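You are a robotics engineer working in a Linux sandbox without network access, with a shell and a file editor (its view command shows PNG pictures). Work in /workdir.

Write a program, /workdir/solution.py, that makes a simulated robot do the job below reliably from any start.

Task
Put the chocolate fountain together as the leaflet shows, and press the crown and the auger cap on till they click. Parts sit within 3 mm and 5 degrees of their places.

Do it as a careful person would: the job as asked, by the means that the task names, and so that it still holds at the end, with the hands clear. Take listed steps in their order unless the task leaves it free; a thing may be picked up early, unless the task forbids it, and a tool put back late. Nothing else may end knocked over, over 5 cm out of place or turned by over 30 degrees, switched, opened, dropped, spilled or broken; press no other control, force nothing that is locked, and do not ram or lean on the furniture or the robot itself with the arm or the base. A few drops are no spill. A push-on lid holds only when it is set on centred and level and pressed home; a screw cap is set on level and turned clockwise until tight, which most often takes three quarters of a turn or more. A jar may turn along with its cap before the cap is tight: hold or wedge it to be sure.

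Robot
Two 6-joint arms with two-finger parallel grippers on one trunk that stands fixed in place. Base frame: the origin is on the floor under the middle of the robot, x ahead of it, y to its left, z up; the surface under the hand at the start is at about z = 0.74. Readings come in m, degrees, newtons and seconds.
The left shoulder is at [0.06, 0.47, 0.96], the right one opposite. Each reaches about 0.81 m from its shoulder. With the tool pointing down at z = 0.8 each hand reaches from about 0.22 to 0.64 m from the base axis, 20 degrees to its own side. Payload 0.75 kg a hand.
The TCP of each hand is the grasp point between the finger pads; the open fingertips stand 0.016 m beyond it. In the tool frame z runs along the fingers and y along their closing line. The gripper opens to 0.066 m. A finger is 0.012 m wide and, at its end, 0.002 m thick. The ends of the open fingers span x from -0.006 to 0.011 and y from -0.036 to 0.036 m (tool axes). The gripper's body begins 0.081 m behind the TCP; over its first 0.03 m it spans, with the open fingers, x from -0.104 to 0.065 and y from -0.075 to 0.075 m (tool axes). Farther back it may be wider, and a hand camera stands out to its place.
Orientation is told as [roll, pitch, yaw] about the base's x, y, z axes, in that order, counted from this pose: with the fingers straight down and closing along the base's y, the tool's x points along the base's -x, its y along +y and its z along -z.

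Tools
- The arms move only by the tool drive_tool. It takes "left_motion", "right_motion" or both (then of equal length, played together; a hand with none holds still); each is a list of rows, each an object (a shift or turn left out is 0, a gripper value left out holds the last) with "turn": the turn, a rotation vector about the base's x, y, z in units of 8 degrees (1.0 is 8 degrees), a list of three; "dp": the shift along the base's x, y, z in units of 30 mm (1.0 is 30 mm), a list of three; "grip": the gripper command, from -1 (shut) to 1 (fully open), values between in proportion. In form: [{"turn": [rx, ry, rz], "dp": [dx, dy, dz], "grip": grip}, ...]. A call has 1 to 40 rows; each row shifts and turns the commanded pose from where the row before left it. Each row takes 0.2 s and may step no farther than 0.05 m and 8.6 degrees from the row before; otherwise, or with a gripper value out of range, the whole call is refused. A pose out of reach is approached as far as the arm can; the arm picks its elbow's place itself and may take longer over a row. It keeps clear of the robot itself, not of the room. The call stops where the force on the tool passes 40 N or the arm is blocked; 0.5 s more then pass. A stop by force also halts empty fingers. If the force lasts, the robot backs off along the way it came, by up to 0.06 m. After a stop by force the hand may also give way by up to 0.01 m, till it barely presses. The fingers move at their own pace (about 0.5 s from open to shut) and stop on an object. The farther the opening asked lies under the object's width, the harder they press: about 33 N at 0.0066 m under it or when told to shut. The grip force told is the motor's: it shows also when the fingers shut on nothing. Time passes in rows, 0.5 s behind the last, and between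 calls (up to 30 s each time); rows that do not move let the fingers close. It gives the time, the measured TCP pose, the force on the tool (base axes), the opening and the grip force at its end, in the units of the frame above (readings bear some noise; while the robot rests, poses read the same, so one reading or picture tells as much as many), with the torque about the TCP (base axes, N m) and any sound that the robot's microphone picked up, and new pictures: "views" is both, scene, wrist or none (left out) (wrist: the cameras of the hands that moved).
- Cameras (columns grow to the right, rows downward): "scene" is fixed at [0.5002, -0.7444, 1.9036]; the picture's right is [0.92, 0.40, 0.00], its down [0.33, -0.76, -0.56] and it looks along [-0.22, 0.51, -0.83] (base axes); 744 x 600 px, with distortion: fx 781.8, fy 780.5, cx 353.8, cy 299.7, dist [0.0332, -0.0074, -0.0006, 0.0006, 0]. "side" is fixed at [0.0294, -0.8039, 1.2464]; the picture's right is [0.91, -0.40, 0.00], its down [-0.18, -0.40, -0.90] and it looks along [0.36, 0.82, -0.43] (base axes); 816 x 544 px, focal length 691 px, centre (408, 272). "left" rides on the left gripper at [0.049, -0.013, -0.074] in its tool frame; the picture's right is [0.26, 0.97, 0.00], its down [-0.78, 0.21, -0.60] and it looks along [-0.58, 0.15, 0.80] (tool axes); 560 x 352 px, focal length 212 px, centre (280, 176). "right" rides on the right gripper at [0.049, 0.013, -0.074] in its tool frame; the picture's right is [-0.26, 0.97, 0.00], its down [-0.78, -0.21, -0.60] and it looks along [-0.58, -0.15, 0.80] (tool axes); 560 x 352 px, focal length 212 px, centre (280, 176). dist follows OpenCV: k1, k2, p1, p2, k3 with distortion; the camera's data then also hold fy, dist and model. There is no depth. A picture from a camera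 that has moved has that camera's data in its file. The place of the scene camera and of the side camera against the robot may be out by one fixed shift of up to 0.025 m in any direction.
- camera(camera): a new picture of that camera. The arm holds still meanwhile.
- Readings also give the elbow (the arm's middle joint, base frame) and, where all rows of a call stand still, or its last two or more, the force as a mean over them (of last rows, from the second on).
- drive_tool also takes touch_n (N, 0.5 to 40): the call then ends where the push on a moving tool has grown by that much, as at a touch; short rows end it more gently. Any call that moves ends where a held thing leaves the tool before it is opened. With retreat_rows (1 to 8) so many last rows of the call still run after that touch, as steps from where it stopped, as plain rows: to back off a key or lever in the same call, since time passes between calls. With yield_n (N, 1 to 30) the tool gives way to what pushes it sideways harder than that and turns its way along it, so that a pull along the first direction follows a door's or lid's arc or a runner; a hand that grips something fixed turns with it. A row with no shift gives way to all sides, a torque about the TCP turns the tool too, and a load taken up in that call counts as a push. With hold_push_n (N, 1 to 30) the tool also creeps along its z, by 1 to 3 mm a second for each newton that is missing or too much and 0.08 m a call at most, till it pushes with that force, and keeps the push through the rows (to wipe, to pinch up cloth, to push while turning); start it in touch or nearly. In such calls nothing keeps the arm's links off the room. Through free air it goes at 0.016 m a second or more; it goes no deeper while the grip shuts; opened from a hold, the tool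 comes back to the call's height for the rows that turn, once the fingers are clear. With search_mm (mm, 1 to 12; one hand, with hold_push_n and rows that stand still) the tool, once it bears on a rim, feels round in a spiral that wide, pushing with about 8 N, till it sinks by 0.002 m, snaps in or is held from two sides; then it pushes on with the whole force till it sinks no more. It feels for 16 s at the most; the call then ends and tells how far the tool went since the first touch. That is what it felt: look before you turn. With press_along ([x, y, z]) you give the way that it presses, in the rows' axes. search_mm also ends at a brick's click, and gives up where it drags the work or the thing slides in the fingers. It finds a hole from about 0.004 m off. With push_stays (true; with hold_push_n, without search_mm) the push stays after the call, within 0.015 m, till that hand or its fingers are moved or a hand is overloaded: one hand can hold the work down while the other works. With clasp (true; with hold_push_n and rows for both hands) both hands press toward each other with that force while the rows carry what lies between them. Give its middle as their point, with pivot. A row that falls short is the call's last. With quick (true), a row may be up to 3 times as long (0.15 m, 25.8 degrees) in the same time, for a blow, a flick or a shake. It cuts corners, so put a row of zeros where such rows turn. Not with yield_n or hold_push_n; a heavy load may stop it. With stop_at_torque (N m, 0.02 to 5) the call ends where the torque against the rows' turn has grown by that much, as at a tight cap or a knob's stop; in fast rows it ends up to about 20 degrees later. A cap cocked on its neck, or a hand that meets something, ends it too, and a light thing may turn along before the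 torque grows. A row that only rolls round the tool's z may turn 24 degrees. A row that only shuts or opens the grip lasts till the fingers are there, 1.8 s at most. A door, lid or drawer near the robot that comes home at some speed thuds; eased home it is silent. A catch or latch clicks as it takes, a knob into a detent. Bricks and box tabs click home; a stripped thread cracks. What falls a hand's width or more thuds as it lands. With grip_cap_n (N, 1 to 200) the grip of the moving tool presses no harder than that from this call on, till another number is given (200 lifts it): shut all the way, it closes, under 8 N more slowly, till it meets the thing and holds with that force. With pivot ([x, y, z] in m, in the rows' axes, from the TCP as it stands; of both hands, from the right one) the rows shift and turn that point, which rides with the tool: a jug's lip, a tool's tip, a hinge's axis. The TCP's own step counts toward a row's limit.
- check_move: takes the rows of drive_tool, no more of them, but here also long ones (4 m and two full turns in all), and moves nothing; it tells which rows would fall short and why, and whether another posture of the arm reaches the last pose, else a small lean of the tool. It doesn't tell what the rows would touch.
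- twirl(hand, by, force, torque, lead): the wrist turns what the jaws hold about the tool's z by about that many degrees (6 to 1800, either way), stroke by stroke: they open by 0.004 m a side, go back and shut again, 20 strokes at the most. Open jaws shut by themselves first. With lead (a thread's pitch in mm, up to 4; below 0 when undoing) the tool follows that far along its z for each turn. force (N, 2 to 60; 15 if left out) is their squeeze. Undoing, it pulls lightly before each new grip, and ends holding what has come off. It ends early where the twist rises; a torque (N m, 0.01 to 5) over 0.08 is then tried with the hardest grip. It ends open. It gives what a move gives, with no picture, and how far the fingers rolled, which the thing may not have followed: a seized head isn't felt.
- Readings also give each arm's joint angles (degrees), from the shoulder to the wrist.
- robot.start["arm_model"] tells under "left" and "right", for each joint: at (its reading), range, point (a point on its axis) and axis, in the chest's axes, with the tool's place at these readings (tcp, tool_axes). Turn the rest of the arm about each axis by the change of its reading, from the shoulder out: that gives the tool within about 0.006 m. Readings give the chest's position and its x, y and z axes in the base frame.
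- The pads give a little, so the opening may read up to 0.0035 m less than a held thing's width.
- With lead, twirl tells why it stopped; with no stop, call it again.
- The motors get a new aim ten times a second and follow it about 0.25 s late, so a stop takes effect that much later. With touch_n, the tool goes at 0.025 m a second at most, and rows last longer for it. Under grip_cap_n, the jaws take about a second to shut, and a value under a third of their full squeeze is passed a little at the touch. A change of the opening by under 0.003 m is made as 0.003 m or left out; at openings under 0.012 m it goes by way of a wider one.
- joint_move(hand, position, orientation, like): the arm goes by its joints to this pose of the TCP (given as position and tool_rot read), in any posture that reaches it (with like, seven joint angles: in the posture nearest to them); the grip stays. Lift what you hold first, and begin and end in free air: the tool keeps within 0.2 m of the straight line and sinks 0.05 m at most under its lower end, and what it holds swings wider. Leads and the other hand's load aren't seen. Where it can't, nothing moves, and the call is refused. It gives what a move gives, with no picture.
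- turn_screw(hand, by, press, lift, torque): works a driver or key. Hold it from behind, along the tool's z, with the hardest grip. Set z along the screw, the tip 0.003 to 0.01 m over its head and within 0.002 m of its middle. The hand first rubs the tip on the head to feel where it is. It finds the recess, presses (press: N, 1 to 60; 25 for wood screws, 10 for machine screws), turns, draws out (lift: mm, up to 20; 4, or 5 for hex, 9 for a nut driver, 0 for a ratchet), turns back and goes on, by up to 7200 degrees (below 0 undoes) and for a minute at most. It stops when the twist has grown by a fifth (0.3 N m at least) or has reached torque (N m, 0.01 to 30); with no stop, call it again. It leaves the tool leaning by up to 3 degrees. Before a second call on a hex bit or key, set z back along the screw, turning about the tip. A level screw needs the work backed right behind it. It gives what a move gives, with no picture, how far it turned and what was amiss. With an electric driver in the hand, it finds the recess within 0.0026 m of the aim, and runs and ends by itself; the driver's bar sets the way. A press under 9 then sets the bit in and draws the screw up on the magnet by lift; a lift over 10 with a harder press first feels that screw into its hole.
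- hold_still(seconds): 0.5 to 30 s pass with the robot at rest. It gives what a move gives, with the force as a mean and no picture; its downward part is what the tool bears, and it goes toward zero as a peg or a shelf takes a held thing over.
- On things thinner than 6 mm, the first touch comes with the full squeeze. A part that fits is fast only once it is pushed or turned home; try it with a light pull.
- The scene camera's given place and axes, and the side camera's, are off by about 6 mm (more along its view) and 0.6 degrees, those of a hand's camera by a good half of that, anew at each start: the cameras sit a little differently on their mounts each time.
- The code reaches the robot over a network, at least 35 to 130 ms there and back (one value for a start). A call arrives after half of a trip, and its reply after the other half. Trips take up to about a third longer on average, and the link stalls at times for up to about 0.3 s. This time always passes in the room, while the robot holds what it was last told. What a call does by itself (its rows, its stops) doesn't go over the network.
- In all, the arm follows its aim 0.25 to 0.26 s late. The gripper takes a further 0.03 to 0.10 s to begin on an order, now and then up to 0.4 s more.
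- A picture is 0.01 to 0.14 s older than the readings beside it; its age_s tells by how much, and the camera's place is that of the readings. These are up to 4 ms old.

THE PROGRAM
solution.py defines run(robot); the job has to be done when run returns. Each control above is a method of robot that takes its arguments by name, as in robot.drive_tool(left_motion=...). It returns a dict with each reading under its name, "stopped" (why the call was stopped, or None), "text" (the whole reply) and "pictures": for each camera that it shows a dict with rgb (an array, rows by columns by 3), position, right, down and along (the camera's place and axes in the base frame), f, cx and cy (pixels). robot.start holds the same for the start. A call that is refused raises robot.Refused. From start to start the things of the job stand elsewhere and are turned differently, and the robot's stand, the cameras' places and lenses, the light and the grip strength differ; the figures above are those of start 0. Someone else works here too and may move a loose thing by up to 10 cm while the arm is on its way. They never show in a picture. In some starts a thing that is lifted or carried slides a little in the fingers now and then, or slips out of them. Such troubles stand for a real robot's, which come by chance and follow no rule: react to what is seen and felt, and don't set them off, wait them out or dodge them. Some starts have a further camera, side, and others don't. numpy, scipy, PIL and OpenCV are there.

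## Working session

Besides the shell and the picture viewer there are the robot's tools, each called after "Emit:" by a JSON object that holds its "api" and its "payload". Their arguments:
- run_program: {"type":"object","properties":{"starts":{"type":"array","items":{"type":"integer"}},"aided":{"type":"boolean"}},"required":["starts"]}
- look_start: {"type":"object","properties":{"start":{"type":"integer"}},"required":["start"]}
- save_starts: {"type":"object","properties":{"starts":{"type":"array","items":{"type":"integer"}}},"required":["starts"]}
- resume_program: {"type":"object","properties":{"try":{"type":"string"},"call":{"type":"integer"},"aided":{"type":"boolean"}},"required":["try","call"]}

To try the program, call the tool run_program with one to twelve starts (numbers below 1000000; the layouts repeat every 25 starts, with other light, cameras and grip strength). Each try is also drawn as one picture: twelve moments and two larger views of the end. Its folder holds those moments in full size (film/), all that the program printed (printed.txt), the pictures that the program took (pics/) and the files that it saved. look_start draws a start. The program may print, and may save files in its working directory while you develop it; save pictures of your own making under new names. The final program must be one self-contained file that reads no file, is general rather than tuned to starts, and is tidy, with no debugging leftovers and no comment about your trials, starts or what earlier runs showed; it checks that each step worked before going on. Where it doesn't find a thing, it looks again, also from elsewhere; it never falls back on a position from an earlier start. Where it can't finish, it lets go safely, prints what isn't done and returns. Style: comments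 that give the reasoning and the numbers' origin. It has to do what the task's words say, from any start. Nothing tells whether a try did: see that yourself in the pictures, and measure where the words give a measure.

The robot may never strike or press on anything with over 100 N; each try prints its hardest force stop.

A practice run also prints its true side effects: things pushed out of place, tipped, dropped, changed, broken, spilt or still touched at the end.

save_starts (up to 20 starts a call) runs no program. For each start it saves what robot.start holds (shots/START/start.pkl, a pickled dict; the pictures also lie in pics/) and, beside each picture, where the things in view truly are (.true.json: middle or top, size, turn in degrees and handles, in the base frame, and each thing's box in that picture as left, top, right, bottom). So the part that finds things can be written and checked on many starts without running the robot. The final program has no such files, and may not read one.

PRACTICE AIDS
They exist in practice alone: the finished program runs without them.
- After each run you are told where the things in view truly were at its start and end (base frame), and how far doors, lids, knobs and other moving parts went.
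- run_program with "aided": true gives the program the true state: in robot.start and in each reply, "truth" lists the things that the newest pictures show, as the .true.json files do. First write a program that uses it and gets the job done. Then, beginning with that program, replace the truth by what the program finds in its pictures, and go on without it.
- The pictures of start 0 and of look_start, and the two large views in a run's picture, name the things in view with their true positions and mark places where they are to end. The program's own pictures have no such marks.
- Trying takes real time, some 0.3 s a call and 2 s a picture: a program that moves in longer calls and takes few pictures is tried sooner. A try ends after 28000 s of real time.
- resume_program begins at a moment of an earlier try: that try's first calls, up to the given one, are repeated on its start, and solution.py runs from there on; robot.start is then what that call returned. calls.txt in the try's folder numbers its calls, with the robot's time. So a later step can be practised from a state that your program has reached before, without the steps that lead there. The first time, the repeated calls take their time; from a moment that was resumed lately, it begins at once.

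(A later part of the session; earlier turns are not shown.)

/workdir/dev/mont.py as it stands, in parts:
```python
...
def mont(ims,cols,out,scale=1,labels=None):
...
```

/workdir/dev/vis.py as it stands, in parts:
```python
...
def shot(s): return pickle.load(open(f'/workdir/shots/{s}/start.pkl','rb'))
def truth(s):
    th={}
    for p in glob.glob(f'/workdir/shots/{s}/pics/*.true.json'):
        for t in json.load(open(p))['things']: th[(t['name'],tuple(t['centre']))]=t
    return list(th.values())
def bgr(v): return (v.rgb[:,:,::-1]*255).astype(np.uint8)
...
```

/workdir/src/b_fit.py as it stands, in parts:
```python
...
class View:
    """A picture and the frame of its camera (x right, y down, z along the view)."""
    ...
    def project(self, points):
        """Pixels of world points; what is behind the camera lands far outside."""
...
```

```bash
cd /workdir; cat src/e_see.py; cat dev/e4.py dev/det1.py dev/vis.py dev/rec.py dev/build.sh
```

```text
# ---------------------------------------------------------------------------
# Finding the parts on the table
# ---------------------------------------------------------------------------

TABLE = 0.74
WOOD, PLAIN, DARK, RED, BLUE = range(5)

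# What is seen round a standing part: (colour, radius, height) of some rings, in mm.
MARKS = {
    "base": [(PLAIN, 40, 70), (PLAIN, 72, 85), (RED, 45, 30)],
    "bearing": [(BLUE, 9, 8), (WOOD, 22, 0)],
    "auger": [(PLAIN, 6, 8), (PLAIN, 6, 30), (PLAIN, 6, 70), (PLAIN, 4, 130), (WOOD, 24, 0)],
    "tower": [(PLAIN, 10, 70), (PLAIN, 10, 100), (PLAIN, 10, 130), (PLAIN, 12, 160), (WOOD, 36, 0)],
    "large tier": [(PLAIN, 28, 15), (PLAIN, 45, 15), (WOOD, 66, 0)],
    "medium tier": [(PLAIN, 28, 15), (PLAIN, 37, 15), (WOOD, 56, 0)],
    "small tier": [(PLAIN, 21, 30), (PLAIN, 28, 15), (WOOD, 46, 0)],
    "spacer": [(DARK, 21, 8), (WOOD, 5, 0), (WOOD, 33, 0)],
    "crown": [(RED, 12, 15), (RED, 22, 15), (WOOD, 40, 0)],
    "cap": [(DARK, 3, 8), (DARK, 3, 15), (WOOD, 20, 0)],
}
ON_TABLE = [5 * MM, 5 * MM, 0.02 * MM, 0.01 * DEG, 0.01 * DEG, 0.01 * DEG]


def ramp(value, low, high):
    return np.clip((value - low) / (high - low), 0, 1)


def colours(view):
    """For each pixel how much it looks like each colour, and last whether the fingers leave it free."""
    if "colours" not in view.cache:
        logs = np.log(cv2.GaussianBlur(view.rgb, (0, 0), 0.7) + 0.04)
        # Ratios of the channels hardly change with the light; the wood's own show the camera's cast.
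        warm, pale, level = logs[..., 0] - logs[..., 1], logs[..., 1] - logs[..., 2], logs.mean(2)
        woody = (warm > 0.08) & (warm < 0.45) & (pale > 0.17) & (pale < 0.6)
        usual = [np.median(a[woody]) if woody.mean() > 0.02 else b for a, b in ((warm, .21), (pale, .3), (level, -.6))]
        warm, pale, level = warm - usual[0], pale - usual[1], level - usual[2]
        other = ramp(np.hypot(warm, pale), 0.1, 0.24)
        red, blue = ramp(warm - pale, 0.35, 0.7), ramp(-warm - pale, 0.8, 1.2)
        dark = ramp(-level, 0.35, 0.8) * (1 - red) * (1 - blue)
        columns, rows = np.meshgrid(*[np.arange(2, n, 4) for n in view.size])
        R, eye = view.frame.world()
        rays = np.c_[(np.c_[columns.ravel(), rows.ravel()] - view.centre) / view.focal, np.ones(rows.size)]
        free = cv2.erode(view.clear(eye + rays @ R.T).reshape(rows.shape).astype(np.float32), None)
        view.cache["colours"] = np.dstack([1 - other, other * (1 - red) * (1 - blue), dark * other, red, blue,
                                           cv2.resize(free, tuple(view.size))]).astype(np.float32)
    return view.cache["colours"]


class Chart:
    """Top-down maps of the colours that the views see at some heights over a stretch of the table."""

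    CELL = 2.5 * MM

    def __init__(self, views, low, high):
        self.views, self.layers = views, {}
        self.grid = np.stack(np.meshgrid(*[np.arange(a, b, self.CELL) for a, b in zip(low, high)], indexing="ij"), -1)

    def layer(self, height):
        if height not in self.layers:
            points = np.dstack([self.grid, np.full(self.grid.shape[:2], TABLE + height * MM)])
            total, weights = 0, 1e-2
            for view in self.views:
                pixels, way = view.project(points), points - view.frame.world()[1]
                seen = view.sample(pixels, colours(view)[..., :3]), view.sample(pixels, colours(view)[..., 3:])
                # Near and steep views show the most and are hidden the least.
                weight = seen[1][..., 2] * view.inside(pixels) * way[..., 2] ** 2 / (way ** 2).sum(-1) ** 2
                total, weights = total + weight[..., None] * np.dstack(seen), weights + weight
            self.layers[height] = (total / weights[..., None]).astype(np.float32)
        return self.layers[height]

    def candidates(self, name, count):
        """The places whose colours suit the part best, each with a score from 0 to 1."""
        score = 1.0
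        for colour, radius, height in MARKS[name]:
            steps = np.arange(-int(radius * MM / self.CELL) - 2, int(radius * MM / self.CELL) + 3)
            ring = np.exp(-(np.hypot(*np.meshgrid(steps, steps)) - radius * MM / self.CELL) ** 2)
            score = score * np.maximum(cv2.filter2D(self.layer(height)[..., colour], -1, ring / ring.sum()), 0)
        score = score ** (1 / len(MARKS[name]))
        found = []
        while len(found) < count and score.max() > 0.15:
            place = self.grid.reshape(-1, 2)[score.argmax()]
            found.append((np.r_[place, TABLE], score.max()))
            score = score * (np.linalg.norm(self.grid - place, axis=-1) > 1.2 * SHAPES[name].radius + 5 * MM)
        return found


def standing(name, place, spread=ON_TABLE):
    """A frame for a part that stands on the table; only the auger's turn about its axis shows."""
    body = Frame(t=place, shape=SHAPES[name], spread=np.r_[spread[:5], 0.5 if name == "auger" else spread[5]])
    body.name = name
    return body


def facing(views, body, count):
    """The views that show a body largest."""
    def worth(view):
        points = body.t + np.outer([0.1, 0.5, 0.9], UP * body.shape.height)
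        share = (view.inside(view.project(points)) & view.clear(points)).mean()
        return share / np.linalg.norm(points[1] - view.frame.world()[1]) ** 2
    return sorted((view for view in views if worth(view) > 0), key=worth, reverse=True)[:count]


def align(views, body, others, shifts, blur=1.2):
    """Shift a body, and turn it if it is the auger, to where its edges fit best.  Gives how well."""
    start, tried = body.R, []
    for turn in np.arange(0, 360, 60 if isinstance(body.shape, Screw) else 360) * DEG:
        body.R = start @ rot_z(turn)
        tried.append((*best_shift(views, body, others, shifts, blur), body.R))
    shift, score, body.R = max(tried, key=lambda t: t[1])
    body.t, body.R0 = body.t + shift, body.R0 @ start.T @ body.R
    return score


def across(half, step):
    return lattice(([1, 0, 0], half, step), ([0, 1, 0], half, step))


def sightings(chart, name, others, count=4):
    """Where the chart's views may show this part standing: bodies with a `merit`, the best first."""
    found = []
    for place, colour in chart.candidates(name, count):
        body = standing(name, place)
        views = facing(chart.views, body, 5)
        half = 4 * MM + 0.2 * body.shape.radius
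        body.edges, body.colour = align(views, body, others, across(half, 1.5 * MM)), colour
        body.merit = body.edges * colour
        found.append(body)
    return sorted(found, key=lambda body: -body.merit)


def apart(a, b):
    """The gap between two parts on the table."""
    return np.linalg.norm((a.t - b.t)[:2]) - a.shape.radius - b.shape.radius


def calibrate(views, bodies, reaches):
    """Fit the bodies to all views at once, and take the joints' offsets from where the hands then are."""
    arms = list({view.arm: 0 for view in views})
    # The wrist's joints read up to some degrees off, the large ones some tenths.
    doubt = np.diag(np.tile(np.radians([0.5, 0.6, 0.6, 1.5, 1.5, 2.5]) ** 2, len(arms)))
    H = np.zeros((6 * len(views), 6 * len(arms)))
    for i, view in enumerate(views):
        j = arms.index(view.arm)
        view.tool.R0, view.tool.t0, H[6 * i:6 * i + 6, 6 * j:6 * j + 6] = forward(view.arm.shoulder, view.read)
    cov = H @ doubt @ H.T + np.diag(np.tile([0.7 * MM] * 3 + [0.25 * DEG] * 3, len(views)) ** 2)
    fit = Fit(views, bodies, reaches=reaches, tied=([view.tool for view in views], cov))
    offsets = doubt @ H.T @ np.linalg.solve(cov, np.concatenate([view.tool.offset() for view in views]))
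    for arm, offset in zip(arms, offsets.reshape(-1, 6)):
        arm.offset = offset
    for view in views:
        view.tool.R0, view.tool.t0, _ = forward(view.arm.shoulder, view.read + view.arm.offset)
    return fit


WORK_AREA = (0.15, -0.62), (0.66, 0.56)   # as far as the hands can work


def find_base(views):
    """Find the base and, by it, the joints' offsets."""
    chart, best = Chart(views, *WORK_AREA), None
    for place, colour in chart.candidates("base", 3):
        base = standing("base", place)
        merit = colour * align(facing(views, base, 8), base, [], across(30 * MM, 3 * MM), blur=3.0)
        if best is None or merit > best[0]:
            best = merit, base
    if best is None:
        return None
    base = best[1]
    base.expect(ON_TABLE)
    for view in facing(views, base, len(views)):
        R = view.frame.world()[0]
        distance = np.linalg.norm(base.t - view.tool.t)
        shift, score = best_shift([view], base, [], distance * lattice((R[:, 0], 0.07, 0.005), (R[:, 1], 0.07, 0.005)))
        view.tool.t = view.tool.t - shift * (score > 0.2)
    return base if calibrate(views, [base], (6, 5, 4, 3, 2, 2)).support()[1] > 0.3 else None


def find_parts(views, names, known, low=WORK_AREA[0], high=WORK_AREA[1]):
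    """The named parts as far as the views show them; no two get the same place."""
    chart, wanted, found = Chart(views, low, high), list(names), []
    seen = [body for name in set(names) for body in sightings(chart, name, known, 3 + names.count(name))]
    for body in sorted(seen, key=lambda body: -body.merit):
        if body.name in wanted and body.merit > 0.12 and all(apart(body, b) > -8 * MM for b in found + known):
            wanted.remove(body.name)
            body.expect(np.sqrt(np.diag(body.cov)))
            found.append(body)
    return found


def run(robot):
    rig=Rig(robot)
    def at(a,az,r,z): az=az*DEG*SIDE[a.name]; return np.r_[a.shoulder[:2]+r*np.array([np.cos(az),np.sin(az)]),z]
    for a in rig.arms: a.swing(backward(a.shoulder,at(a,15,.22,1.07),0)[0])
    for a in rig.arms:
        for az,r,z,t in ((12,.22,1.04,0),(45,.24,1.04,0),(64,.36,1.04,5),(60,.47,1.04,0),(58,.42,1.04,30),(38,.33,1.04,22),(12,.30,1.04,15)):
            p=at(a,az,r,z); a.move(p,t*DEG); a.look(); print(((a.where()-p)*1e3).round(1),end='')
        a.move(at(a,15,.22,1.07),0); print()
from vis import *
import time
ORDER=['bearing','auger','tower','large tier','spacer','medium tier','spacer','small tier','crown','cap']
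for name in sys.argv[1:]:
    rp=Replay(name); rig=Rig(rp); V=logged_views(rp,rig); t0=time.time(); T=true_parts(rp.n)
    base=find_base(V); t1=time.time()
    if base is None: print(name,'NO BASE'); continue
    o1=[a.offset/DEG for a in rig.arms]
    P=find_parts(V,ORDER,[base]); t2=time.time()
    f=calibrate(V,[base]+P,(3,2,1.5))
    def err(b): return min(np.linalg.norm(b.t[:2]-c) for n,c in T if n==b.name)*1e3
    print(name,len(P),'t %.1f %.1f %.1f'%(t1-t0,t2-t1,time.time()-t2),'base %.1f'%err(base),' '.join('%s %.1f(%.2f %.2f %.2f)'%(b.name[:3],err(b),b.colour,b.edges,f.support(b)[1]) for b in P))
    print('    ',np.round(o1,1).ravel(),np.round([a.offset/DEG for a in rig.arms],1).ravel())
import sys,glob,pickle,json,os
sys.path.insert(0,'/workdir/dev')
for f in sorted(glob.glob('/workdir/src/[a-y]_*.py')): exec(compile(open(f).read(),f,'exec'))
import explib as X
from zoom import zoom
from mont import mont
np.set_printoptions(suppress=True,linewidth=200)
def shot(s): return pickle.load(open(f'/workdir/shots/{s}/start.pkl','rb'))
def truth(s):
    th={}
    for p in glob.glob(f'/workdir/shots/{s}/pics/*.true.json'):
        for t in json.load(open(p))['things']: th[(t['name'],tuple(t['centre']))]=t
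    return list(th.values())
def bgr(v): return (v.rgb[:,:,::-1]*255).astype(np.uint8)
def overlay(fit,view,s=3,box=None,gamma=.8,bodies=None,pad=12):
    d=[];P=[]
    for m in fit.matches:
        if m['view'] is view and (bodies is None or m['body'] in bodies):
            ok=m['clear']*np.exp(-(m.get('rest',m['offset'])/.8)**2)
            px=m['pixels']
            d+=[(p,(0,255,0) if o>.5 else (0,255,255) if o>.15 else (0,0,255)) for p,o in zip(px,ok)]; P.append(px)
    if box is None:
        if not P: return np.zeros((10,10,3),np.uint8)
        P=np.vstack(P); box=np.r_[np.maximum(P.min(0)-pad,0),np.minimum(P.max(0)+pad,view.size)].astype(int)
    if s>20: s=min(8,s/max(box[2]-box[0],box[3]-box[1]))
    return zoom(bgr(view),*box,s,gamma,0,d)
def nominal_mount(h):
    s=X.SG[h]; t=np.array([.0485,s*.013,-.0743]); z=unit(np.array([-.577,-s*.153,.802])); x=np.array([-s*.256,.967,0]); x=unit(x-z*(x@z))
    return np.c_[x,np.cross(z,x),z],t
def schur(fit,shape_jac,P,width=.7,reach=1.5):
    """normal equations of extra parameters with the fit's poses eliminated"""
    fit.match(reach)
    J=np.vstack([fit.jacobian(m) for m in fit.matches]); S=np.vstack([shape_jac(m) for m in fit.matches])
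    o=np.concatenate([m['offset'] for m in fit.matches]); w=np.concatenate([m['clear'] for m in fit.matches])/(1+(o/width)**2)**2
    prior=block_diag(*[f.weight for f in fit.free]); pull=-prior@np.concatenate([f.offset() for f in fit.free])
    A=prior+J.T@(w[:,None]*J); B=J.T@(w[:,None]*S); Ai=np.linalg.inv(A)
    for m in fit.matches: m['rest']=m['offset']
    return S.T@(w[:,None]*S)-B.T@Ai@B, S.T@(w*o)-B.T@Ai@(pull+J.T@(w*o))
def calib_mount(st,h):
    tool=Frame(); m=Frame(*nominal_mount(h),parent=tool,spread=[.0035]*3+[.004]*3); v=View(st['pictures'][h],m); w=st[h+'_grip_width']
    both=Frame(parent=tool,shape=Block(FINGER_BLADE,np.vstack([(FINGER_LINES+[0,w*500,0])*[1,k,1] for k in (-1,1)])))
    sh,sc=best_shift([v],both,[],lattice(([1,0,0],.011,.001),([0,1,0],.011,.001),([0,0,1],.009,.003)),2.0); m.t=m.t-sh
    Fit([v],[both],reaches=(6,4,3,2,1.5)); return m.R,m.t
class Run:
    def __init__(s,name):
        s.L=pickle.load(open(glob.glob(f'/workdir/runs/{name}*/log.pkl')[0],'rb')); s.m={h:calib_mount(s.L[0][2],h) for h in SIDE}
        s.truth=s.L[0][2].get('truth')
        s.pics=[(i,h) for i,l in enumerate(s.L) for h in SIDE if h in l[2].get('pictures',{})]
    def view(s,i,h,spread=[.01]*3+[.08]*3):
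        r=s.L[i][2]; tool=Frame(X.rpy2R(r[h+'_tool_rot']),r[h+'_position'],spread=spread)
        v=View(r['pictures'][h],Frame(*s.m[h],parent=tool)); v.tool=tool; v.fingers=fingers(tool,r[h+'_grip_width']); v.r=r
        return v
NAME={'fountain base':'base','auger bearing':'bearing','fountain auger':'auger','fountain tower':'tower','tier spacer':'spacer','fountain crown':'crown','auger cap':'cap'}
def unpack(r):
    r=dict(r)
    if r.get('pictures'): r['pictures']={k:dict(p,rgb=cv2.imdecode(p['rgb'],1)) for k,p in r['pictures'].items()}
    return r
class Replay:
    """stands in for the robot: returns the logged replies"""
    Refused=RuntimeError
    def __init__(s,name):
        s.dir=sorted(glob.glob(f'/workdir/runs/{name}'))[-1]; s.L=pickle.load(open(s.dir+'/log.pkl','rb')); s.start=unpack(s.L[0][2]); s.i=0; s.n=int(s.dir.split('start')[1])
    def __getattr__(s,n):
        def f(**k):
            s.i+=1
            if s.i>=len(s.L) or s.L[s.i][0]!=n: raise StopIteration(f'replay diverged at {s.i}: {n}')
            return unpack(s.L[s.i][2])
        return f
def logged_views(rp,rig,first=0,last=9999):
    V=[]
    for i,(n,k,r) in enumerate(rp.L):
        if i>last: break
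        if n=='camera' and i>=first and k['camera'] in SIDE:
            rp.i=i-1; V.append(rig.arms[k['camera']=='right'].look()); V[-1].i=i
        else: rig.reading.update({a:b for a,b in r.items() if a!='pictures'})
    return V
def true_parts(n): return [(NAME.get(t['name'],t['name']),np.array(t['centre'][:2])) for t in truth(n%25) if NAME.get(t['name'],t['name']) in SHAPES]


# ---- development only ----
import pickle as _pk, time as _time, traceback as _tb
class Rec:
    def __init__(s, robot):
        s.r = robot; s.start = robot.start; s.Refused = robot.Refused; s.log = [('start', {}, s.pack(robot.start))]
    def pack(s, r):
        r = dict(r)
        if r.get('pictures'): r['pictures'] = {k: dict(p, rgb=cv2.imencode('.png', np.asarray(p['rgb']))[1]) for k, p in r['pictures'].items()}
        return r
    def __getattr__(s, n):
        def f(**k):
            r = getattr(s.r, n)(**k); s.log.append((n, k, s.pack(r))); return r
        return f
    def save(s): _pk.dump(s.log, open('log.pkl', 'wb'))
_main = run
def run(robot):
    r = Rec(robot)
    try: _main(r)
    except Exception: _tb.print_exc()
    finally: r.save()
#!/bin/sh
# build.sh [experiment]: development build with a recorder
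cd /workdir; cat src/[a-y]_*.py ${1:+dev/$1.py} dev/rec.py > solution.py; python -m py_compile solution.py
```

```bash
cd /workdir; cat truth.txt | head -40; cat dev/mont.py dev/zoom.py; ls runs; ls runs/008_start1 runs/008_start1/pics | head -60
```

```text
0 side
    auger bearing [0.425, 0.183, 0.744] [0.027, 0.027, 0.008] -55.0 0 [0.74, 0.748]
    auger cap [0.405, -0.273, 0.75] [0.018, 0.018, 0.02] -161.0 0 [0.74, 0.76]
    fountain auger [0.359, 0.187, 0.829] [0.027, 0.027, 0.178] -58.0 0 [0.74, 0.918]
    fountain base [0.361, 0.009, 0.791] [0.162, 0.162, 0.102] -85.0 0 [0.74, 0.842]
    fountain crown [0.426, -0.359, 0.751] [0.052, 0.05, 0.022] 56.0 0 [0.74, 0.762]
    fountain tower [0.26, 0.336, 0.824] [0.044, 0.044, 0.168] -78.0 0 [0.74, 0.908]
    large tier [0.405, -0.159, 0.755] [0.112, 0.107, 0.03] -95.0 0 [0.74, 0.77]
    leaflet [0.576, 0.215, 0.873] [0.42, 0.193, 0.265] 90.0 0 [0.74, 1.005]
    leaflet [0.584, -0.21, 0.873] [0.42, 0.193, 0.265] -90.0 0 [0.74, 1.005]
    medium tier [0.299, -0.335, 0.755] [0.092, 0.088, 0.03] 154.0 0 [0.74, 0.77]
    small tier [0.367, 0.342, 0.755] [0.072, 0.068, 0.03] -112.0 0 [0.74, 0.77]
    tier spacer [0.275, 0.191, 0.746] [0.046, 0.044, 0.012] -179.0 0 [0.74, 0.752]
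    tier spacer [0.301, -0.122, 0.746] [0.046, 0.044, 0.012] -16.0 0 [0.74, 0.752]
1 side
    auger bearing [0.338, -0.167, 0.744] [0.027, 0.027, 0.008] 102.0 0 [0.74, 0.748]
    auger cap [0.329, 0.118, 0.75] [0.018, 0.018, 0.02] -90.0 0 [0.74, 0.76]
    fountain auger [0.5, 0.133, 0.829] [0.027, 0.027, 0.178] -60.0 0 [0.74, 0.918]
    fountain base [0.459, -0.06, 0.791] [0.162, 0.162, 0.102] -92.0 0 [0.74, 0.842]
    fountain crown [0.506, -0.394, 0.751] [0.052, 0.05, 0.022] -172.0 0 [0.74, 0.762]
    fountain tower [0.38, 0.084, 0.824] [0.044, 0.044, 0.168] 166.0 0 [0.74, 0.908]
    large tier [0.495, -0.235, 0.755] [0.112, 0.107, 0.03] -90.0 0 [0.74, 0.77]
    leaflet [0.669, -0.285, 0.873] [0.42, 0.193, 0.265] -90.0 0 [0.74, 1.005]
    medium tier [0.367, -0.309, 0.755] [0.092, 0.088, 0.03] 68.0 0 [0.74, 0.77]
    small tier [0.346, 0.279, 0.755] [0.072, 0.068, 0.03] -115.0 0 [0.74, 0.77]
    tier spacer [0.338, -0.433, 0.746] [0.046, 0.044, 0.012] -22.0 0 [0.74, 0.752]
    tier spacer [0.426, 0.183, 0.746] [0.046, 0.044, 0.012] 27.0 0 [0.74, 0.752]
2 side
    auger bearing [0.43, 0.258, 0.744] [0.027, 0.027, 0.008] 86.0 0 [0.74, 0.748]
    auger cap [0.331, -0.413, 0.75] [0.018, 0.018, 0.02] 176.0 0 [0.74, 0.76]
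    carousel candle [0.516, -0.501, 0.778] [0.014, 0.014, 0.066] -90.0 0 [0.745, 0.811]
    carousel post [0.464, -0.501, 0.819] [0.017, 0.017, 0.148] -90.0 0 [0.745, 0.893]
    carousel spindle [0.464, -0.57, 0.832] [0.016, 0.016, 0.175] -90.0 0 [0.745, 0.92]
    fountain auger [0.388, 0.139, 0.829] [0.027, 0.027, 0.178] -92.0 0 [0.74, 0.918]
    fountain base [0.385, 0.0, 0.791] [0.162, 0.162, 0.102] -90.0 0 [0.74, 0.842]
    fountain crown [0.432, -0.315, 0.751] [0.052, 0.05, 0.022] 41.0 0 [0.74, 0.762]
    fountain tower [0.357, 0.376, 0.824] [0.044, 0.044, 0.168] 171.0 0 [0.74, 0.908]
    large tier [0.409, -0.182, 0.755] [0.112, 0.107, 0.03] -87.0 0 [0.74, 0.77]
    leaflet [0.576, 0.215, 0.873] [0.42, 0.193, 0.265] 90.0 0 [0.74, 1.005]
    leaflet [0.595, -0.22, 0.873] [0.42, 0.193, 0.265] -90.0 0 [0.74, 1.005]
import sys,cv2,numpy as np,os
def mont(ims,cols,out,scale=1,labels=None):
    ims=[cv2.resize(i,None,fx=scale,fy=scale,interpolation=cv2.INTER_CUBIC if scale>1 else cv2.INTER_AREA) if scale!=1 else i.copy() for i in ims]
    H=max(i.shape[0] for i in ims);W=max(i.shape[1] for i in ims)
    rows=(len(ims)+cols-1)//cols
    M=np.zeros((rows*H,cols*W,3),np.uint8)
    for k,i in enumerate(ims):
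        if labels: cv2.putText(i,str(labels[k]),(4,14),0,0.5,(0,255,255),1)
        M[k//cols*H:k//cols*H+i.shape[0],k%cols*W:k%cols*W+i.shape[1]]=i
    cv2.imwrite(out,M)
if __name__=='__main__':
    cols=int(sys.argv[1]);sc=float(sys.argv[2]);fs=sys.argv[3:]
    mont([cv2.imread(f) for f in fs],cols,'/workdir/pics/m.png',sc,[os.path.basename(f) for f in fs])
import cv2,numpy as np
def zoom(im,x0,y0,x1,y1,s,gamma=1,grid=10,draw=None):
    c=im[y0:y1,x0:x1]
    if gamma!=1: c=(255*(c/255.)**gamma).astype(np.uint8)
    c=cv2.resize(c,None,fx=s,fy=s,interpolation=cv2.INTER_CUBIC)
    if grid:
        for x in range((x0//grid+1)*grid,x1,grid):
            X=int((x-x0+.5)*s); cv2.line(c,(X,0),(X,6),(0,255,255),1)
            if x%(2*grid)==0: cv2.putText(c,str(x),(X-12,18),0,.38,(0,255,255),1)
        for y in range((y0//grid+1)*grid,y1,grid):
            Y=int((y-y0+.5)*s); cv2.line(c,(0,Y),(6,Y),(0,255,255),1)
            if y%(2*grid)==0: cv2.putText(c,str(y),(8,Y+4),0,.38,(0,255,255),1)
    if draw is not None:
        for (u,v),col in draw:
            cv2.circle(c,(int(round((u-x0+.5)*s*4-2)),int(round((v-y0+.5)*s*4-2))),4,col,-1,cv2.LINE_AA,2)
    return c
003_start1
004_start0
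005_start2
006_start3
006_start4
007_start3
008_start0
008_start1
008_start2
009_start10
009_start11
009_start15
009_start17
009_start19
009_start21
009_start22
009_start23
009_start3
009_start5
009_start6
009_start9
runs/008_start1:
calls.txt
film
film.png
log.pkl
pics
printed.txt
solution.py

runs/008_start1/pics:
000_left.json
000_left.png
000_right.json
000_right.png
000_scene.json
000_scene.png
000_side.json
000_side.png
004_left.json
004_left.png
007_left.json
007_left.png
009_left.json
009_left.png
011_left.json
011_left.png
014_left.json
014_left.png
016_left.json
016_left.png
018_left.json
018_left.png
022_right.json
022_right.png
024_right.json
024_right.png
027_right.json
027_right.png
029_right.json
029_right.png
031_right.json
031_right.png
034_right.json
034_right.png
036_right.json
036_right.png
```

View /workdir/start0/pics/000_scene.png

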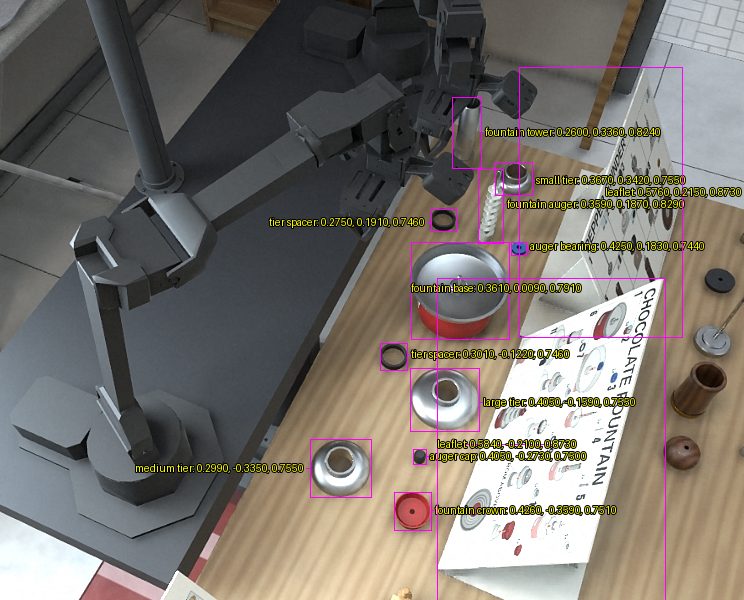

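View /workdir/start0/pics/000_side.png

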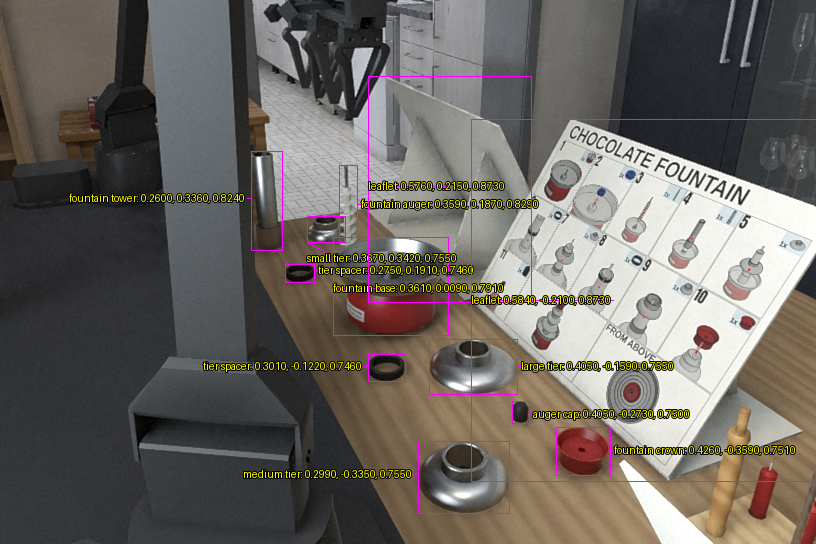

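```bash
cd /workdir/dev; time python det1.py 008_start1 009_start3 009_start5 009_start6 009_start9 009_start10 009_start11 009_start15 2>&1 | cut -c1-330 | grep -v '^    '
```

```text
008_start1 NO BASE
009_start3 9 t 1.5 2.2 0.4 base 7.2 bea 6.8(0.86 0.62 0.76) sma 5.8(0.86 0.61 0.79) med 7.2(0.92 0.55 0.84) spa 6.6(0.73 0.65 0.79) cro 9.8(0.94 0.50 0.78) lar 7.7(0.87 0.52 0.76) cap 5.2(0.74 0.58 0.78) spa 6.6(0.66 0.63 0.75) aug 6.9(0.86 0.24 0.64)
009_start5 9 t 1.5 2.1 0.4 base 6.3 lar 7.9(0.92 0.50 0.63) sma 4.6(0.85 0.52 0.68) bea 5.0(0.74 0.54 0.73) med 7.1(0.88 0.43 0.62) cap 6.2(0.65 0.57 0.68) cro 7.4(0.91 0.39 0.57) spa 4.4(0.54 0.55 0.57) aug 6.2(0.85 0.30 0.63) spa 8.6(0.53 0.45 0.63)
009_start6 8 t 1.5 2.0 0.3 base 4.8 cro 2.1(0.94 0.57 0.78) sma 541.1(0.93 0.57 0.59) bea 4.5(0.83 0.61 0.86) lar 4.1(0.85 0.58 0.85) cap 5.1(0.74 0.59 0.80) spa 4.6(0.61 0.67 0.49) spa 6.0(0.57 0.64 0.68) tow 259.0(0.94 0.14 0.10)
009_start9 5 t 1.5 1.9 0.2 base 1.5 cro 4.6(0.91 0.58 0.82) lar 3.7(0.90 0.53 0.78) sma 752.9(0.94 0.50 0.52) spa 3.5(0.64 0.64 0.76) bea 0.8(0.81 0.50 0.75)
009_start10 9 t 1.4 2.2 0.4 base 2.4 cro 0.8(0.93 0.60 0.81) lar 1.9(0.88 0.57 0.80) bea 1.7(0.83 0.60 0.86) sma 2.8(0.87 0.54 0.75) med 0.6(0.92 0.50 0.81) spa 1.4(0.65 0.69 0.77) cap 1.9(0.69 0.60 0.81) spa 3.6(0.56 0.56 0.66) aug 795.7(0.87 0.17 0.15)
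009_start11 9 t 1.4 2.1 0.4 base 3.0 med 4.7(0.89 0.53 0.64) lar 3.6(0.88 0.50 0.63) cro 5.4(0.87 0.44 0.58) spa 1.3(0.63 0.58 0.63) cap 3.9(0.70 0.52 0.61) spa 1.4(0.60 0.52 0.58) bea 5.0(0.75 0.32 0.65) aug 5.5(0.88 0.22 0.53) sma 243.9(0.75 0.16 0.18)
009_start15 8 t 1.4 2.1 0.3 base 2.2 sma 1.3(0.84 0.60 0.80) lar 2.5(0.89 0.55 0.76) cro 2.5(0.94 0.52 0.73) med 1.6(0.90 0.46 0.69) spa 1.1(0.62 0.64 0.70) bea 1.3(0.81 0.49 0.78) spa 3.0(0.66 0.57 0.82) cap 1.7(0.61 0.61 0.75)
real	0m30.176s
user	0m34.853s
sys	0m0.320s
```

```bash
cd /workdir/runs/008_start1/pics; python /workdir/dev/mont.py 4 0.7 004_left.png 007_left.png 009_left.png 011_left.png 014_left.png 016_left.png 018_left.png 000_left.png 022_right.png 024_right.png 027_right.png 029_right.png 031_right.png 034_right.png 036_right.png 000_right.png
```

```text
(no output)
```

View /workdir/pics/m.png

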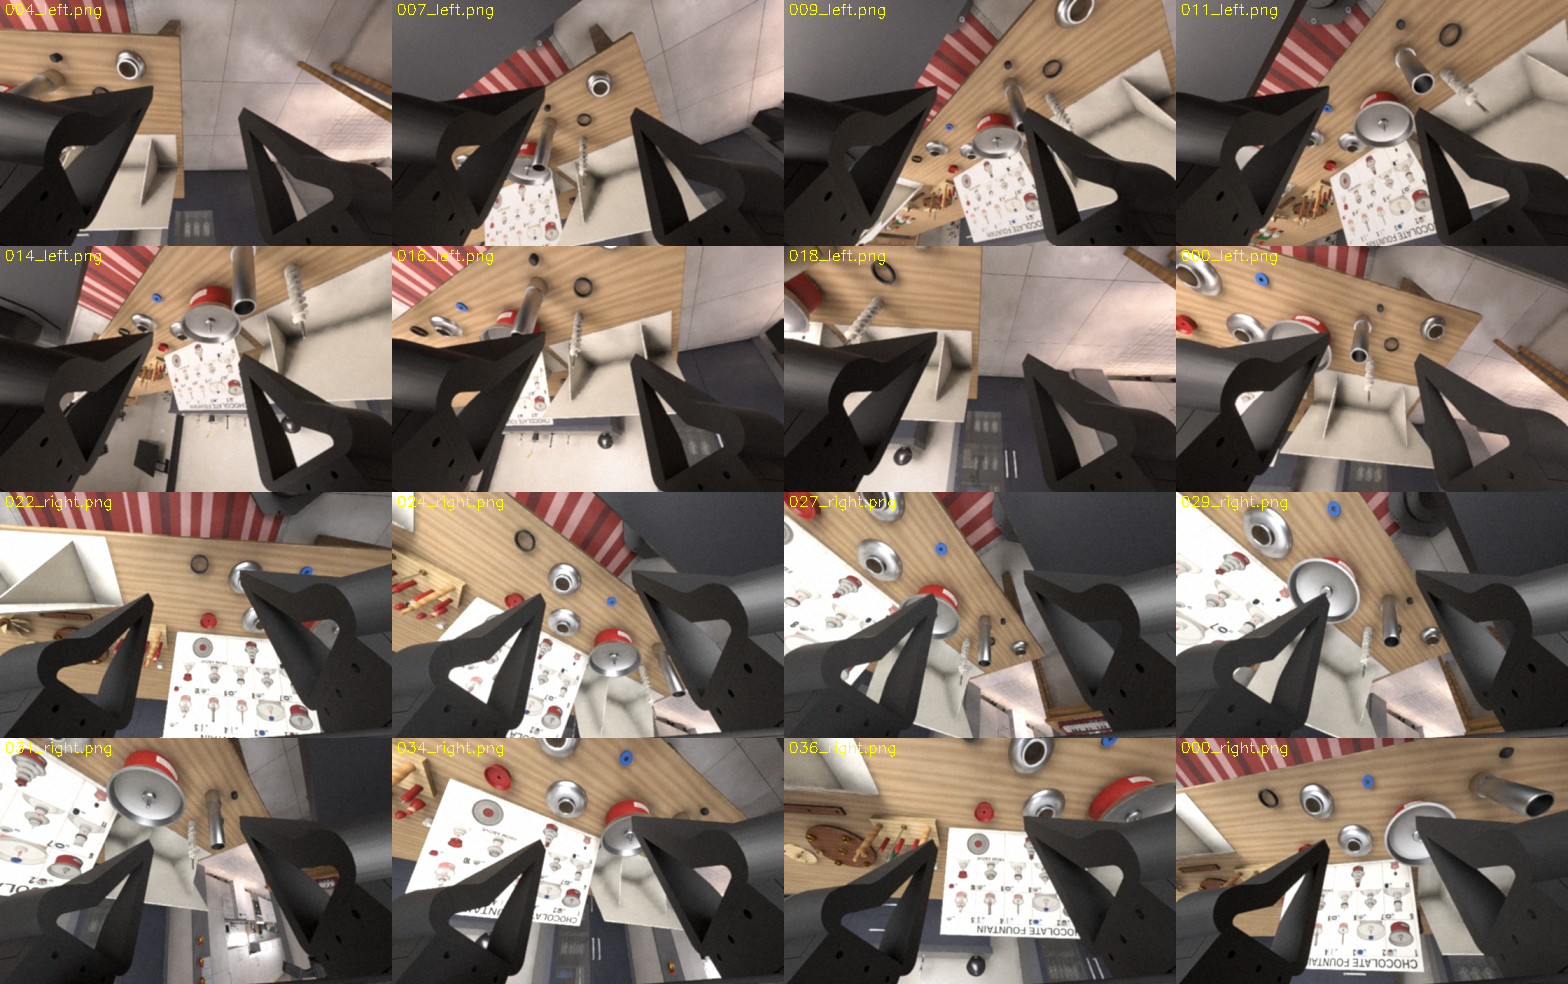

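```bash
cd /workdir/dev; cat geo2.py geo4.py
```

```text
from geo import *
import geo
M={}
M['fountain base']=(dict(r0=64,z0=8,r1=61,z1=58,r2=70.6,z2=68.5,rr=81,zr=90,ri=76,rf=70,zf=72,rb=14.3,zb=78,zb0=68,rp=4,zp=102,r3=77.3,z3=83.8),dict(rr=.05,zp=.3),
 lambda p:[(0,p['z0']),(p['r0'],p['z0']),(p['r1'],p['z1'],0),(p['r1']-4,p['z2'],0),(p['r2'],p['z2']),(p['r3'],p['z3'],0),(p['rr'],p['zr']),(p['ri'],p['zr']),(p['rf'],p['zf']),(p['rb'],p['zb0']),(p['rb'],p['zb']-1.5,0),(p['rb']-1.5,p['zb'],0),(p['rp'],p['zb'],0),(p['rp'],p['zp']-1,0),(p['rp']-1,p['zp'],0),(0,p['zp'])])
M['fountain tower']=(dict(rs=22,zs=40,r=18.2,rt=17.2,ri=15,h=168),dict(h=.05,rs=.5),lambda p:[(p['ri'],0,0),(p['rs'],0),(p['rs'],p['zs']),(p['r'],p['zs']),(p['r'],p['h']-1.5,0),(p['rt'],p['h']),(p['ri'],p['h']),(p['ri'],0,0)])
M['auger bearing']=(dict(r=12.5,h=8,ri=4.2),dict(h=.2),lambda p:[(p['ri'],0),(p['r'],0),(p['r'],p['h']),(p['ri'],p['h']),(p['ri'],0)])
M['tier spacer']=(dict(r=23,h=12,ri=19),dict(h=.3,r=.05),lambda p:[(p['ri'],0),(p['r'],0),(p['r'],p['h']),(p['ri'],p['h']),(p['ri'],0)])
M['auger cap']=(dict(r=9,h=20,z1=15,r1=6),dict(h=.05,r=.5),lambda p:[(0,0),(p['r'],0),(p['r'],p['z1'],0),(p['r1'],p['h']),(0,p['h'])])
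M['fountain crown']=(dict(r0=22,z1=13,r1=22,r=26,h=22,ri=24.5,rf=21,zf=14,rh=4),dict(h=.3,r=.05),lambda p:[(0,0),(p['r0'],0),(p['r1'],p['z1'],0),(p['r'],p['h']),(p['ri'],p['h']),(p['rf'],p['zf']),(p['rh'],p['zf']),(p['rh'],p['zf']-3,0)])
for n,R in (('large tier',56),('medium tier',46),('small tier',36)):
    d=dome(R,22,17,4)
    M[n]=(dict(R=R,rc=22.5,zc=17,ri=19,h=30,ra=d[0][0],rb=d[1][0],zd=d[2][1]),dict(R=.05,h=.3),
      lambda p,d=d:[(p['ri'],0,0),(p['R'],0),(p['ra'],d[0][1],0),(p['rb'],d[1][1],0),(d[2][0],p['zd'],0),(p['rc'],p['zc']),(p['rc'],p['h']),(p['ri'],p['h']),(p['ri'],0,0)])
M['fountain auger']=(dict(rf=11,zf=20,rc=6.5,zc=146,rs=3,h=178),dict(h=.05),lambda p:[(0,0),(p['rf'],0),(p['rf'],p['zf']),(p['rc'],p['zf']),(p['rc'],p['zc']),(p['rs'],p['zc']),(p['rs'],p['h']),(0,p['h'])])
def fixed_views(name,starts):
    out=[]
    for s in starts:
        st=shot(s)
        for t in truth(s):
            if t['name']==name:
                for c in ('scene','side'): out.append((st['pictures'][c],np.r_[t['centre'][:2],.74]))
    return out
def refine(name,extra=()):
    p,tight,fn=M[name]; p=dict(p); keys=list(p); p0=np.array([p[k] for k in keys],float); x=p0.copy(); sg=np.array([tight.get(k,4) for k in keys])
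    vs=main_views(name); init={}; fx=fixed_views(name,extra)
    for it in range(10):
        prof=lambda x:fn(dict(zip(keys,x))); sh=Turned(prof(x)); D=np.array([(Turned(prof(x+1e-3*e)).rz-sh.rz)/1e-3 for e in np.eye(len(x))])
        A=np.diag(1/sg**2); b=(p0-x)/sg**2; ims=[];lab=[]
        def sj(m):
            R,t=m['body'].world(); loc=(m['points']-t)@R; g=m['slope']@R; rad=(g[:,:2]*unit(loc[:,:2])).sum(1); ix=np.arange(len(sh.rz))
            return np.array([rad*np.interp(m['where'],ix,d[:,0])+g[:,2]*np.interp(m['where'],ix,d[:,1]) for d in D]).T
        wr=(2.5,6) if it<3 else (1.2,3) if it<6 else (.7,1.5)
        for k,i,h,c in vs:
            f,v=fit_view(k,i,h,c,sh,init.get((k,i)) if it>6 else None,(8,6,4,3) if it<3 else (6,4,3,2,1.5) if it<7 else (2,1.5)); init[k,i]=v.tool.R,v.tool.t
            a,c_=schur(f,sj,len(x),*wr)
            if it<6 or f.support()[1]>.35: A+=a;b+=c_
            if it==9: ims.append(overlay(f,v,370)); lab.append(f'{k} {i} {f.support()[1]:.2f}')
        for pic,c in fx:
            v=View(pic); bd=Frame(t=c,shape=sh,spread=[.02,.02,.01,.012,.012,1e-4]); R=v.frame.R
            s_,sc=best_shift([v],bd,[],lattice((R[:,0],.03,.0015),(R[:,1],.03,.0015))); bd.t=bd.t+s_
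            f=Fit([v],[bd],reaches=(3,2,1.5))
            if f.support()[1]>.45 and f.matches: a,c_=schur(f,sj,len(x),wr[0]/1.5,wr[1]/1.5+.5); A+=a;b+=c_
        x=x+np.linalg.solve(A,b)
    print(name,{k:float(round(v,2)) for k,v in zip(keys,x)},np.sqrt(np.diag(np.linalg.inv(A))).round(2),lab)
    return ims,lab
if __name__=='__main__':
    I=[];Lb=[]
    for n in sys.argv[1:]:
        a,b=refine(n,range(0,8)); I+=a;Lb+=b
    mont(I,5,'../pics/m.png',1,Lb)
from geo3 import *
import geo2
P=dict(rf=13,zf=22,rc=6,zc=143,rs=2.6,h=178,R=13.5,lo=24,hi=136,pitch=16.5)
pb=geo2.M['fountain base']; base=Turned(pb[2](dict(pb[0],r2=70.5,zr=90.1,zf=72.2,zb0=66,rb=14.5)))
keys=[k for k in P if k!='hi']; sg=dict(h=.02)
t=tr('005'); c=np.r_[t['centre'][:2],.74]
bs=Frame(t=np.r_[[x for x in runs['005'].truth if x['name']=='fountain base'][0]['centre'][:2],.74],shape=base,spread=[.0004]*2+[1e-5]*4)
V=[];
for i in (31,32,33,34,35):
    v=runs['005'].view(i,'left',[.01]*3+[.04]*3); R=v.frame.world()[0]
    s_,sc=best_shift([v],bs,v.fingers,lattice((R[:,0],.016,.001),(R[:,1],.016,.001),(R[:,2],.012,.004)),1.2); v.tool.t=v.tool.t-s_
    Fit([v],[bs],v.fingers,(5,4,3,2)); V.append(v); print((v.tool.offset()*([1e3]*3+[57.3]*3)).round(1))
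class F2(Fit):
    def match(self,reach):
        self.matches=[]
        for view in self.views:
            for body in self.bodies:
                points,pixels,normals,where=view.outline(body,self.bodies+view.fingers)
                if len(points):
                    offset,clear=view.nearest_edges(pixels,normals,reach)
                    self.matches.append(dict(view=view,body=body,points=points,pixels=pixels,normals=normals,where=where,offset=offset,clear=clear))
keep=[(v.tool.R,v.tool.t) for v in V]; res=[]
for y in range(0,360,45):
    for v,k in zip(V,keep): v.tool.R,v.tool.t=k
    b=Frame(rot_z((y+t['yaw'])*DEG),c,shape=mk(P),spread=[1e-5]*5+[.5]); f=F2(V,[b,bs],(),(6,5,4,3,2,1.5)); res.append((f.support(b)[1],y)); print(res[-1])
y=max(res)[1]
for v,k in zip(V,keep): v.tool.R,v.tool.t=k
b=Frame(rot_z((y+t['yaw'])*DEG),c,shape=mk(P),spread=[1e-5]*5+[.5]); P0=dict(P)
for it in range(14):
    b.shape=sh=mk(P); f=F2(V,[b,bs],(),(5,3,2) if it<5 else (2,1.5))
    D=np.array([(mk(dict(P,**{k:P[k]+1e-3})).rz-sh.rz)/1e-3 for k in keys])
    def sj(m):
        if m['body'] is not b: return np.zeros((len(m['where']),len(keys)))
        R,t_=b.world(); loc=(m['points']-t_)@R; g=m['slope']@R; rad=(g[:,:2]*unit(loc[:,:2])).sum(1); ix=np.arange(len(sh.rz)); w=m['where']; hx=w<0
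        J=np.array([rad*np.interp(w,ix,d[:,0])+g[:,2]*np.interp(w,ix,d[:,1]) for d in D]).T*~hx[:,None]
        J[:,keys.index('R')]+=hx*rad*MM; J[:,keys.index('lo')]+=hx*g[:,2]*MM; J[:,keys.index('pitch')]+=hx*g[:,2]*MM*(-1-w)
        return J
    A,bb=schur(f,sj,len(keys),*((2,5) if it<5 else (1,2.5) if it<9 else (.7,1.5)))
    s=np.array([sg.get(k,3) for k in keys]); x=np.array([P[k]-P0[k] for k in keys])
    dx=np.linalg.solve(A+np.diag(1/s**2),bb-x/s**2)
    for k,d in zip(keys,dx): P[k]+=d
print({k:round(float(v),2) for k,v in P.items()},(np.degrees(np.arctan2(b.R[1,0],b.R[0,0]))-t['yaw'])%360,f.support(b))
for v in V: print((v.tool.offset()*([1e3]*3+[57.3]*3)).round(1))
mont([overlay(f,v,900,bodies=[b]) for v in V],5,'../pics/m.png',1)
```

```bash
cd /workdir/dev; cat > t1.py <<'E'
from vis import *
ims=[]
for s in (0,7,13,20):
    st=shot(s); t=[x for x in truth(s) if x['name']=='fountain base'][0]['centre']
    v=View(st['pictures'].get('side',st['pictures']['scene']))
    bx,by=t[:2]
    Q=np.array([[bx+.22,by+.0,1.01],[bx+.22,by-.45,1.01],[bx+.1,by-.45,.735],[bx+.1,by,.735]])
    H=cv2.getPerspectiveTransform(v.project(Q).astype(np.float32),np.float32([[0,0],[760,0],[760,480],[0,480]]))
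    ims.append(cv2.warpPerspective(bgr(v),H,(760,480),flags=cv2.INTER_CUBIC))
mont(ims,2,'../pics/m.png')
E
python t1.py
```

```text
(no output)
```

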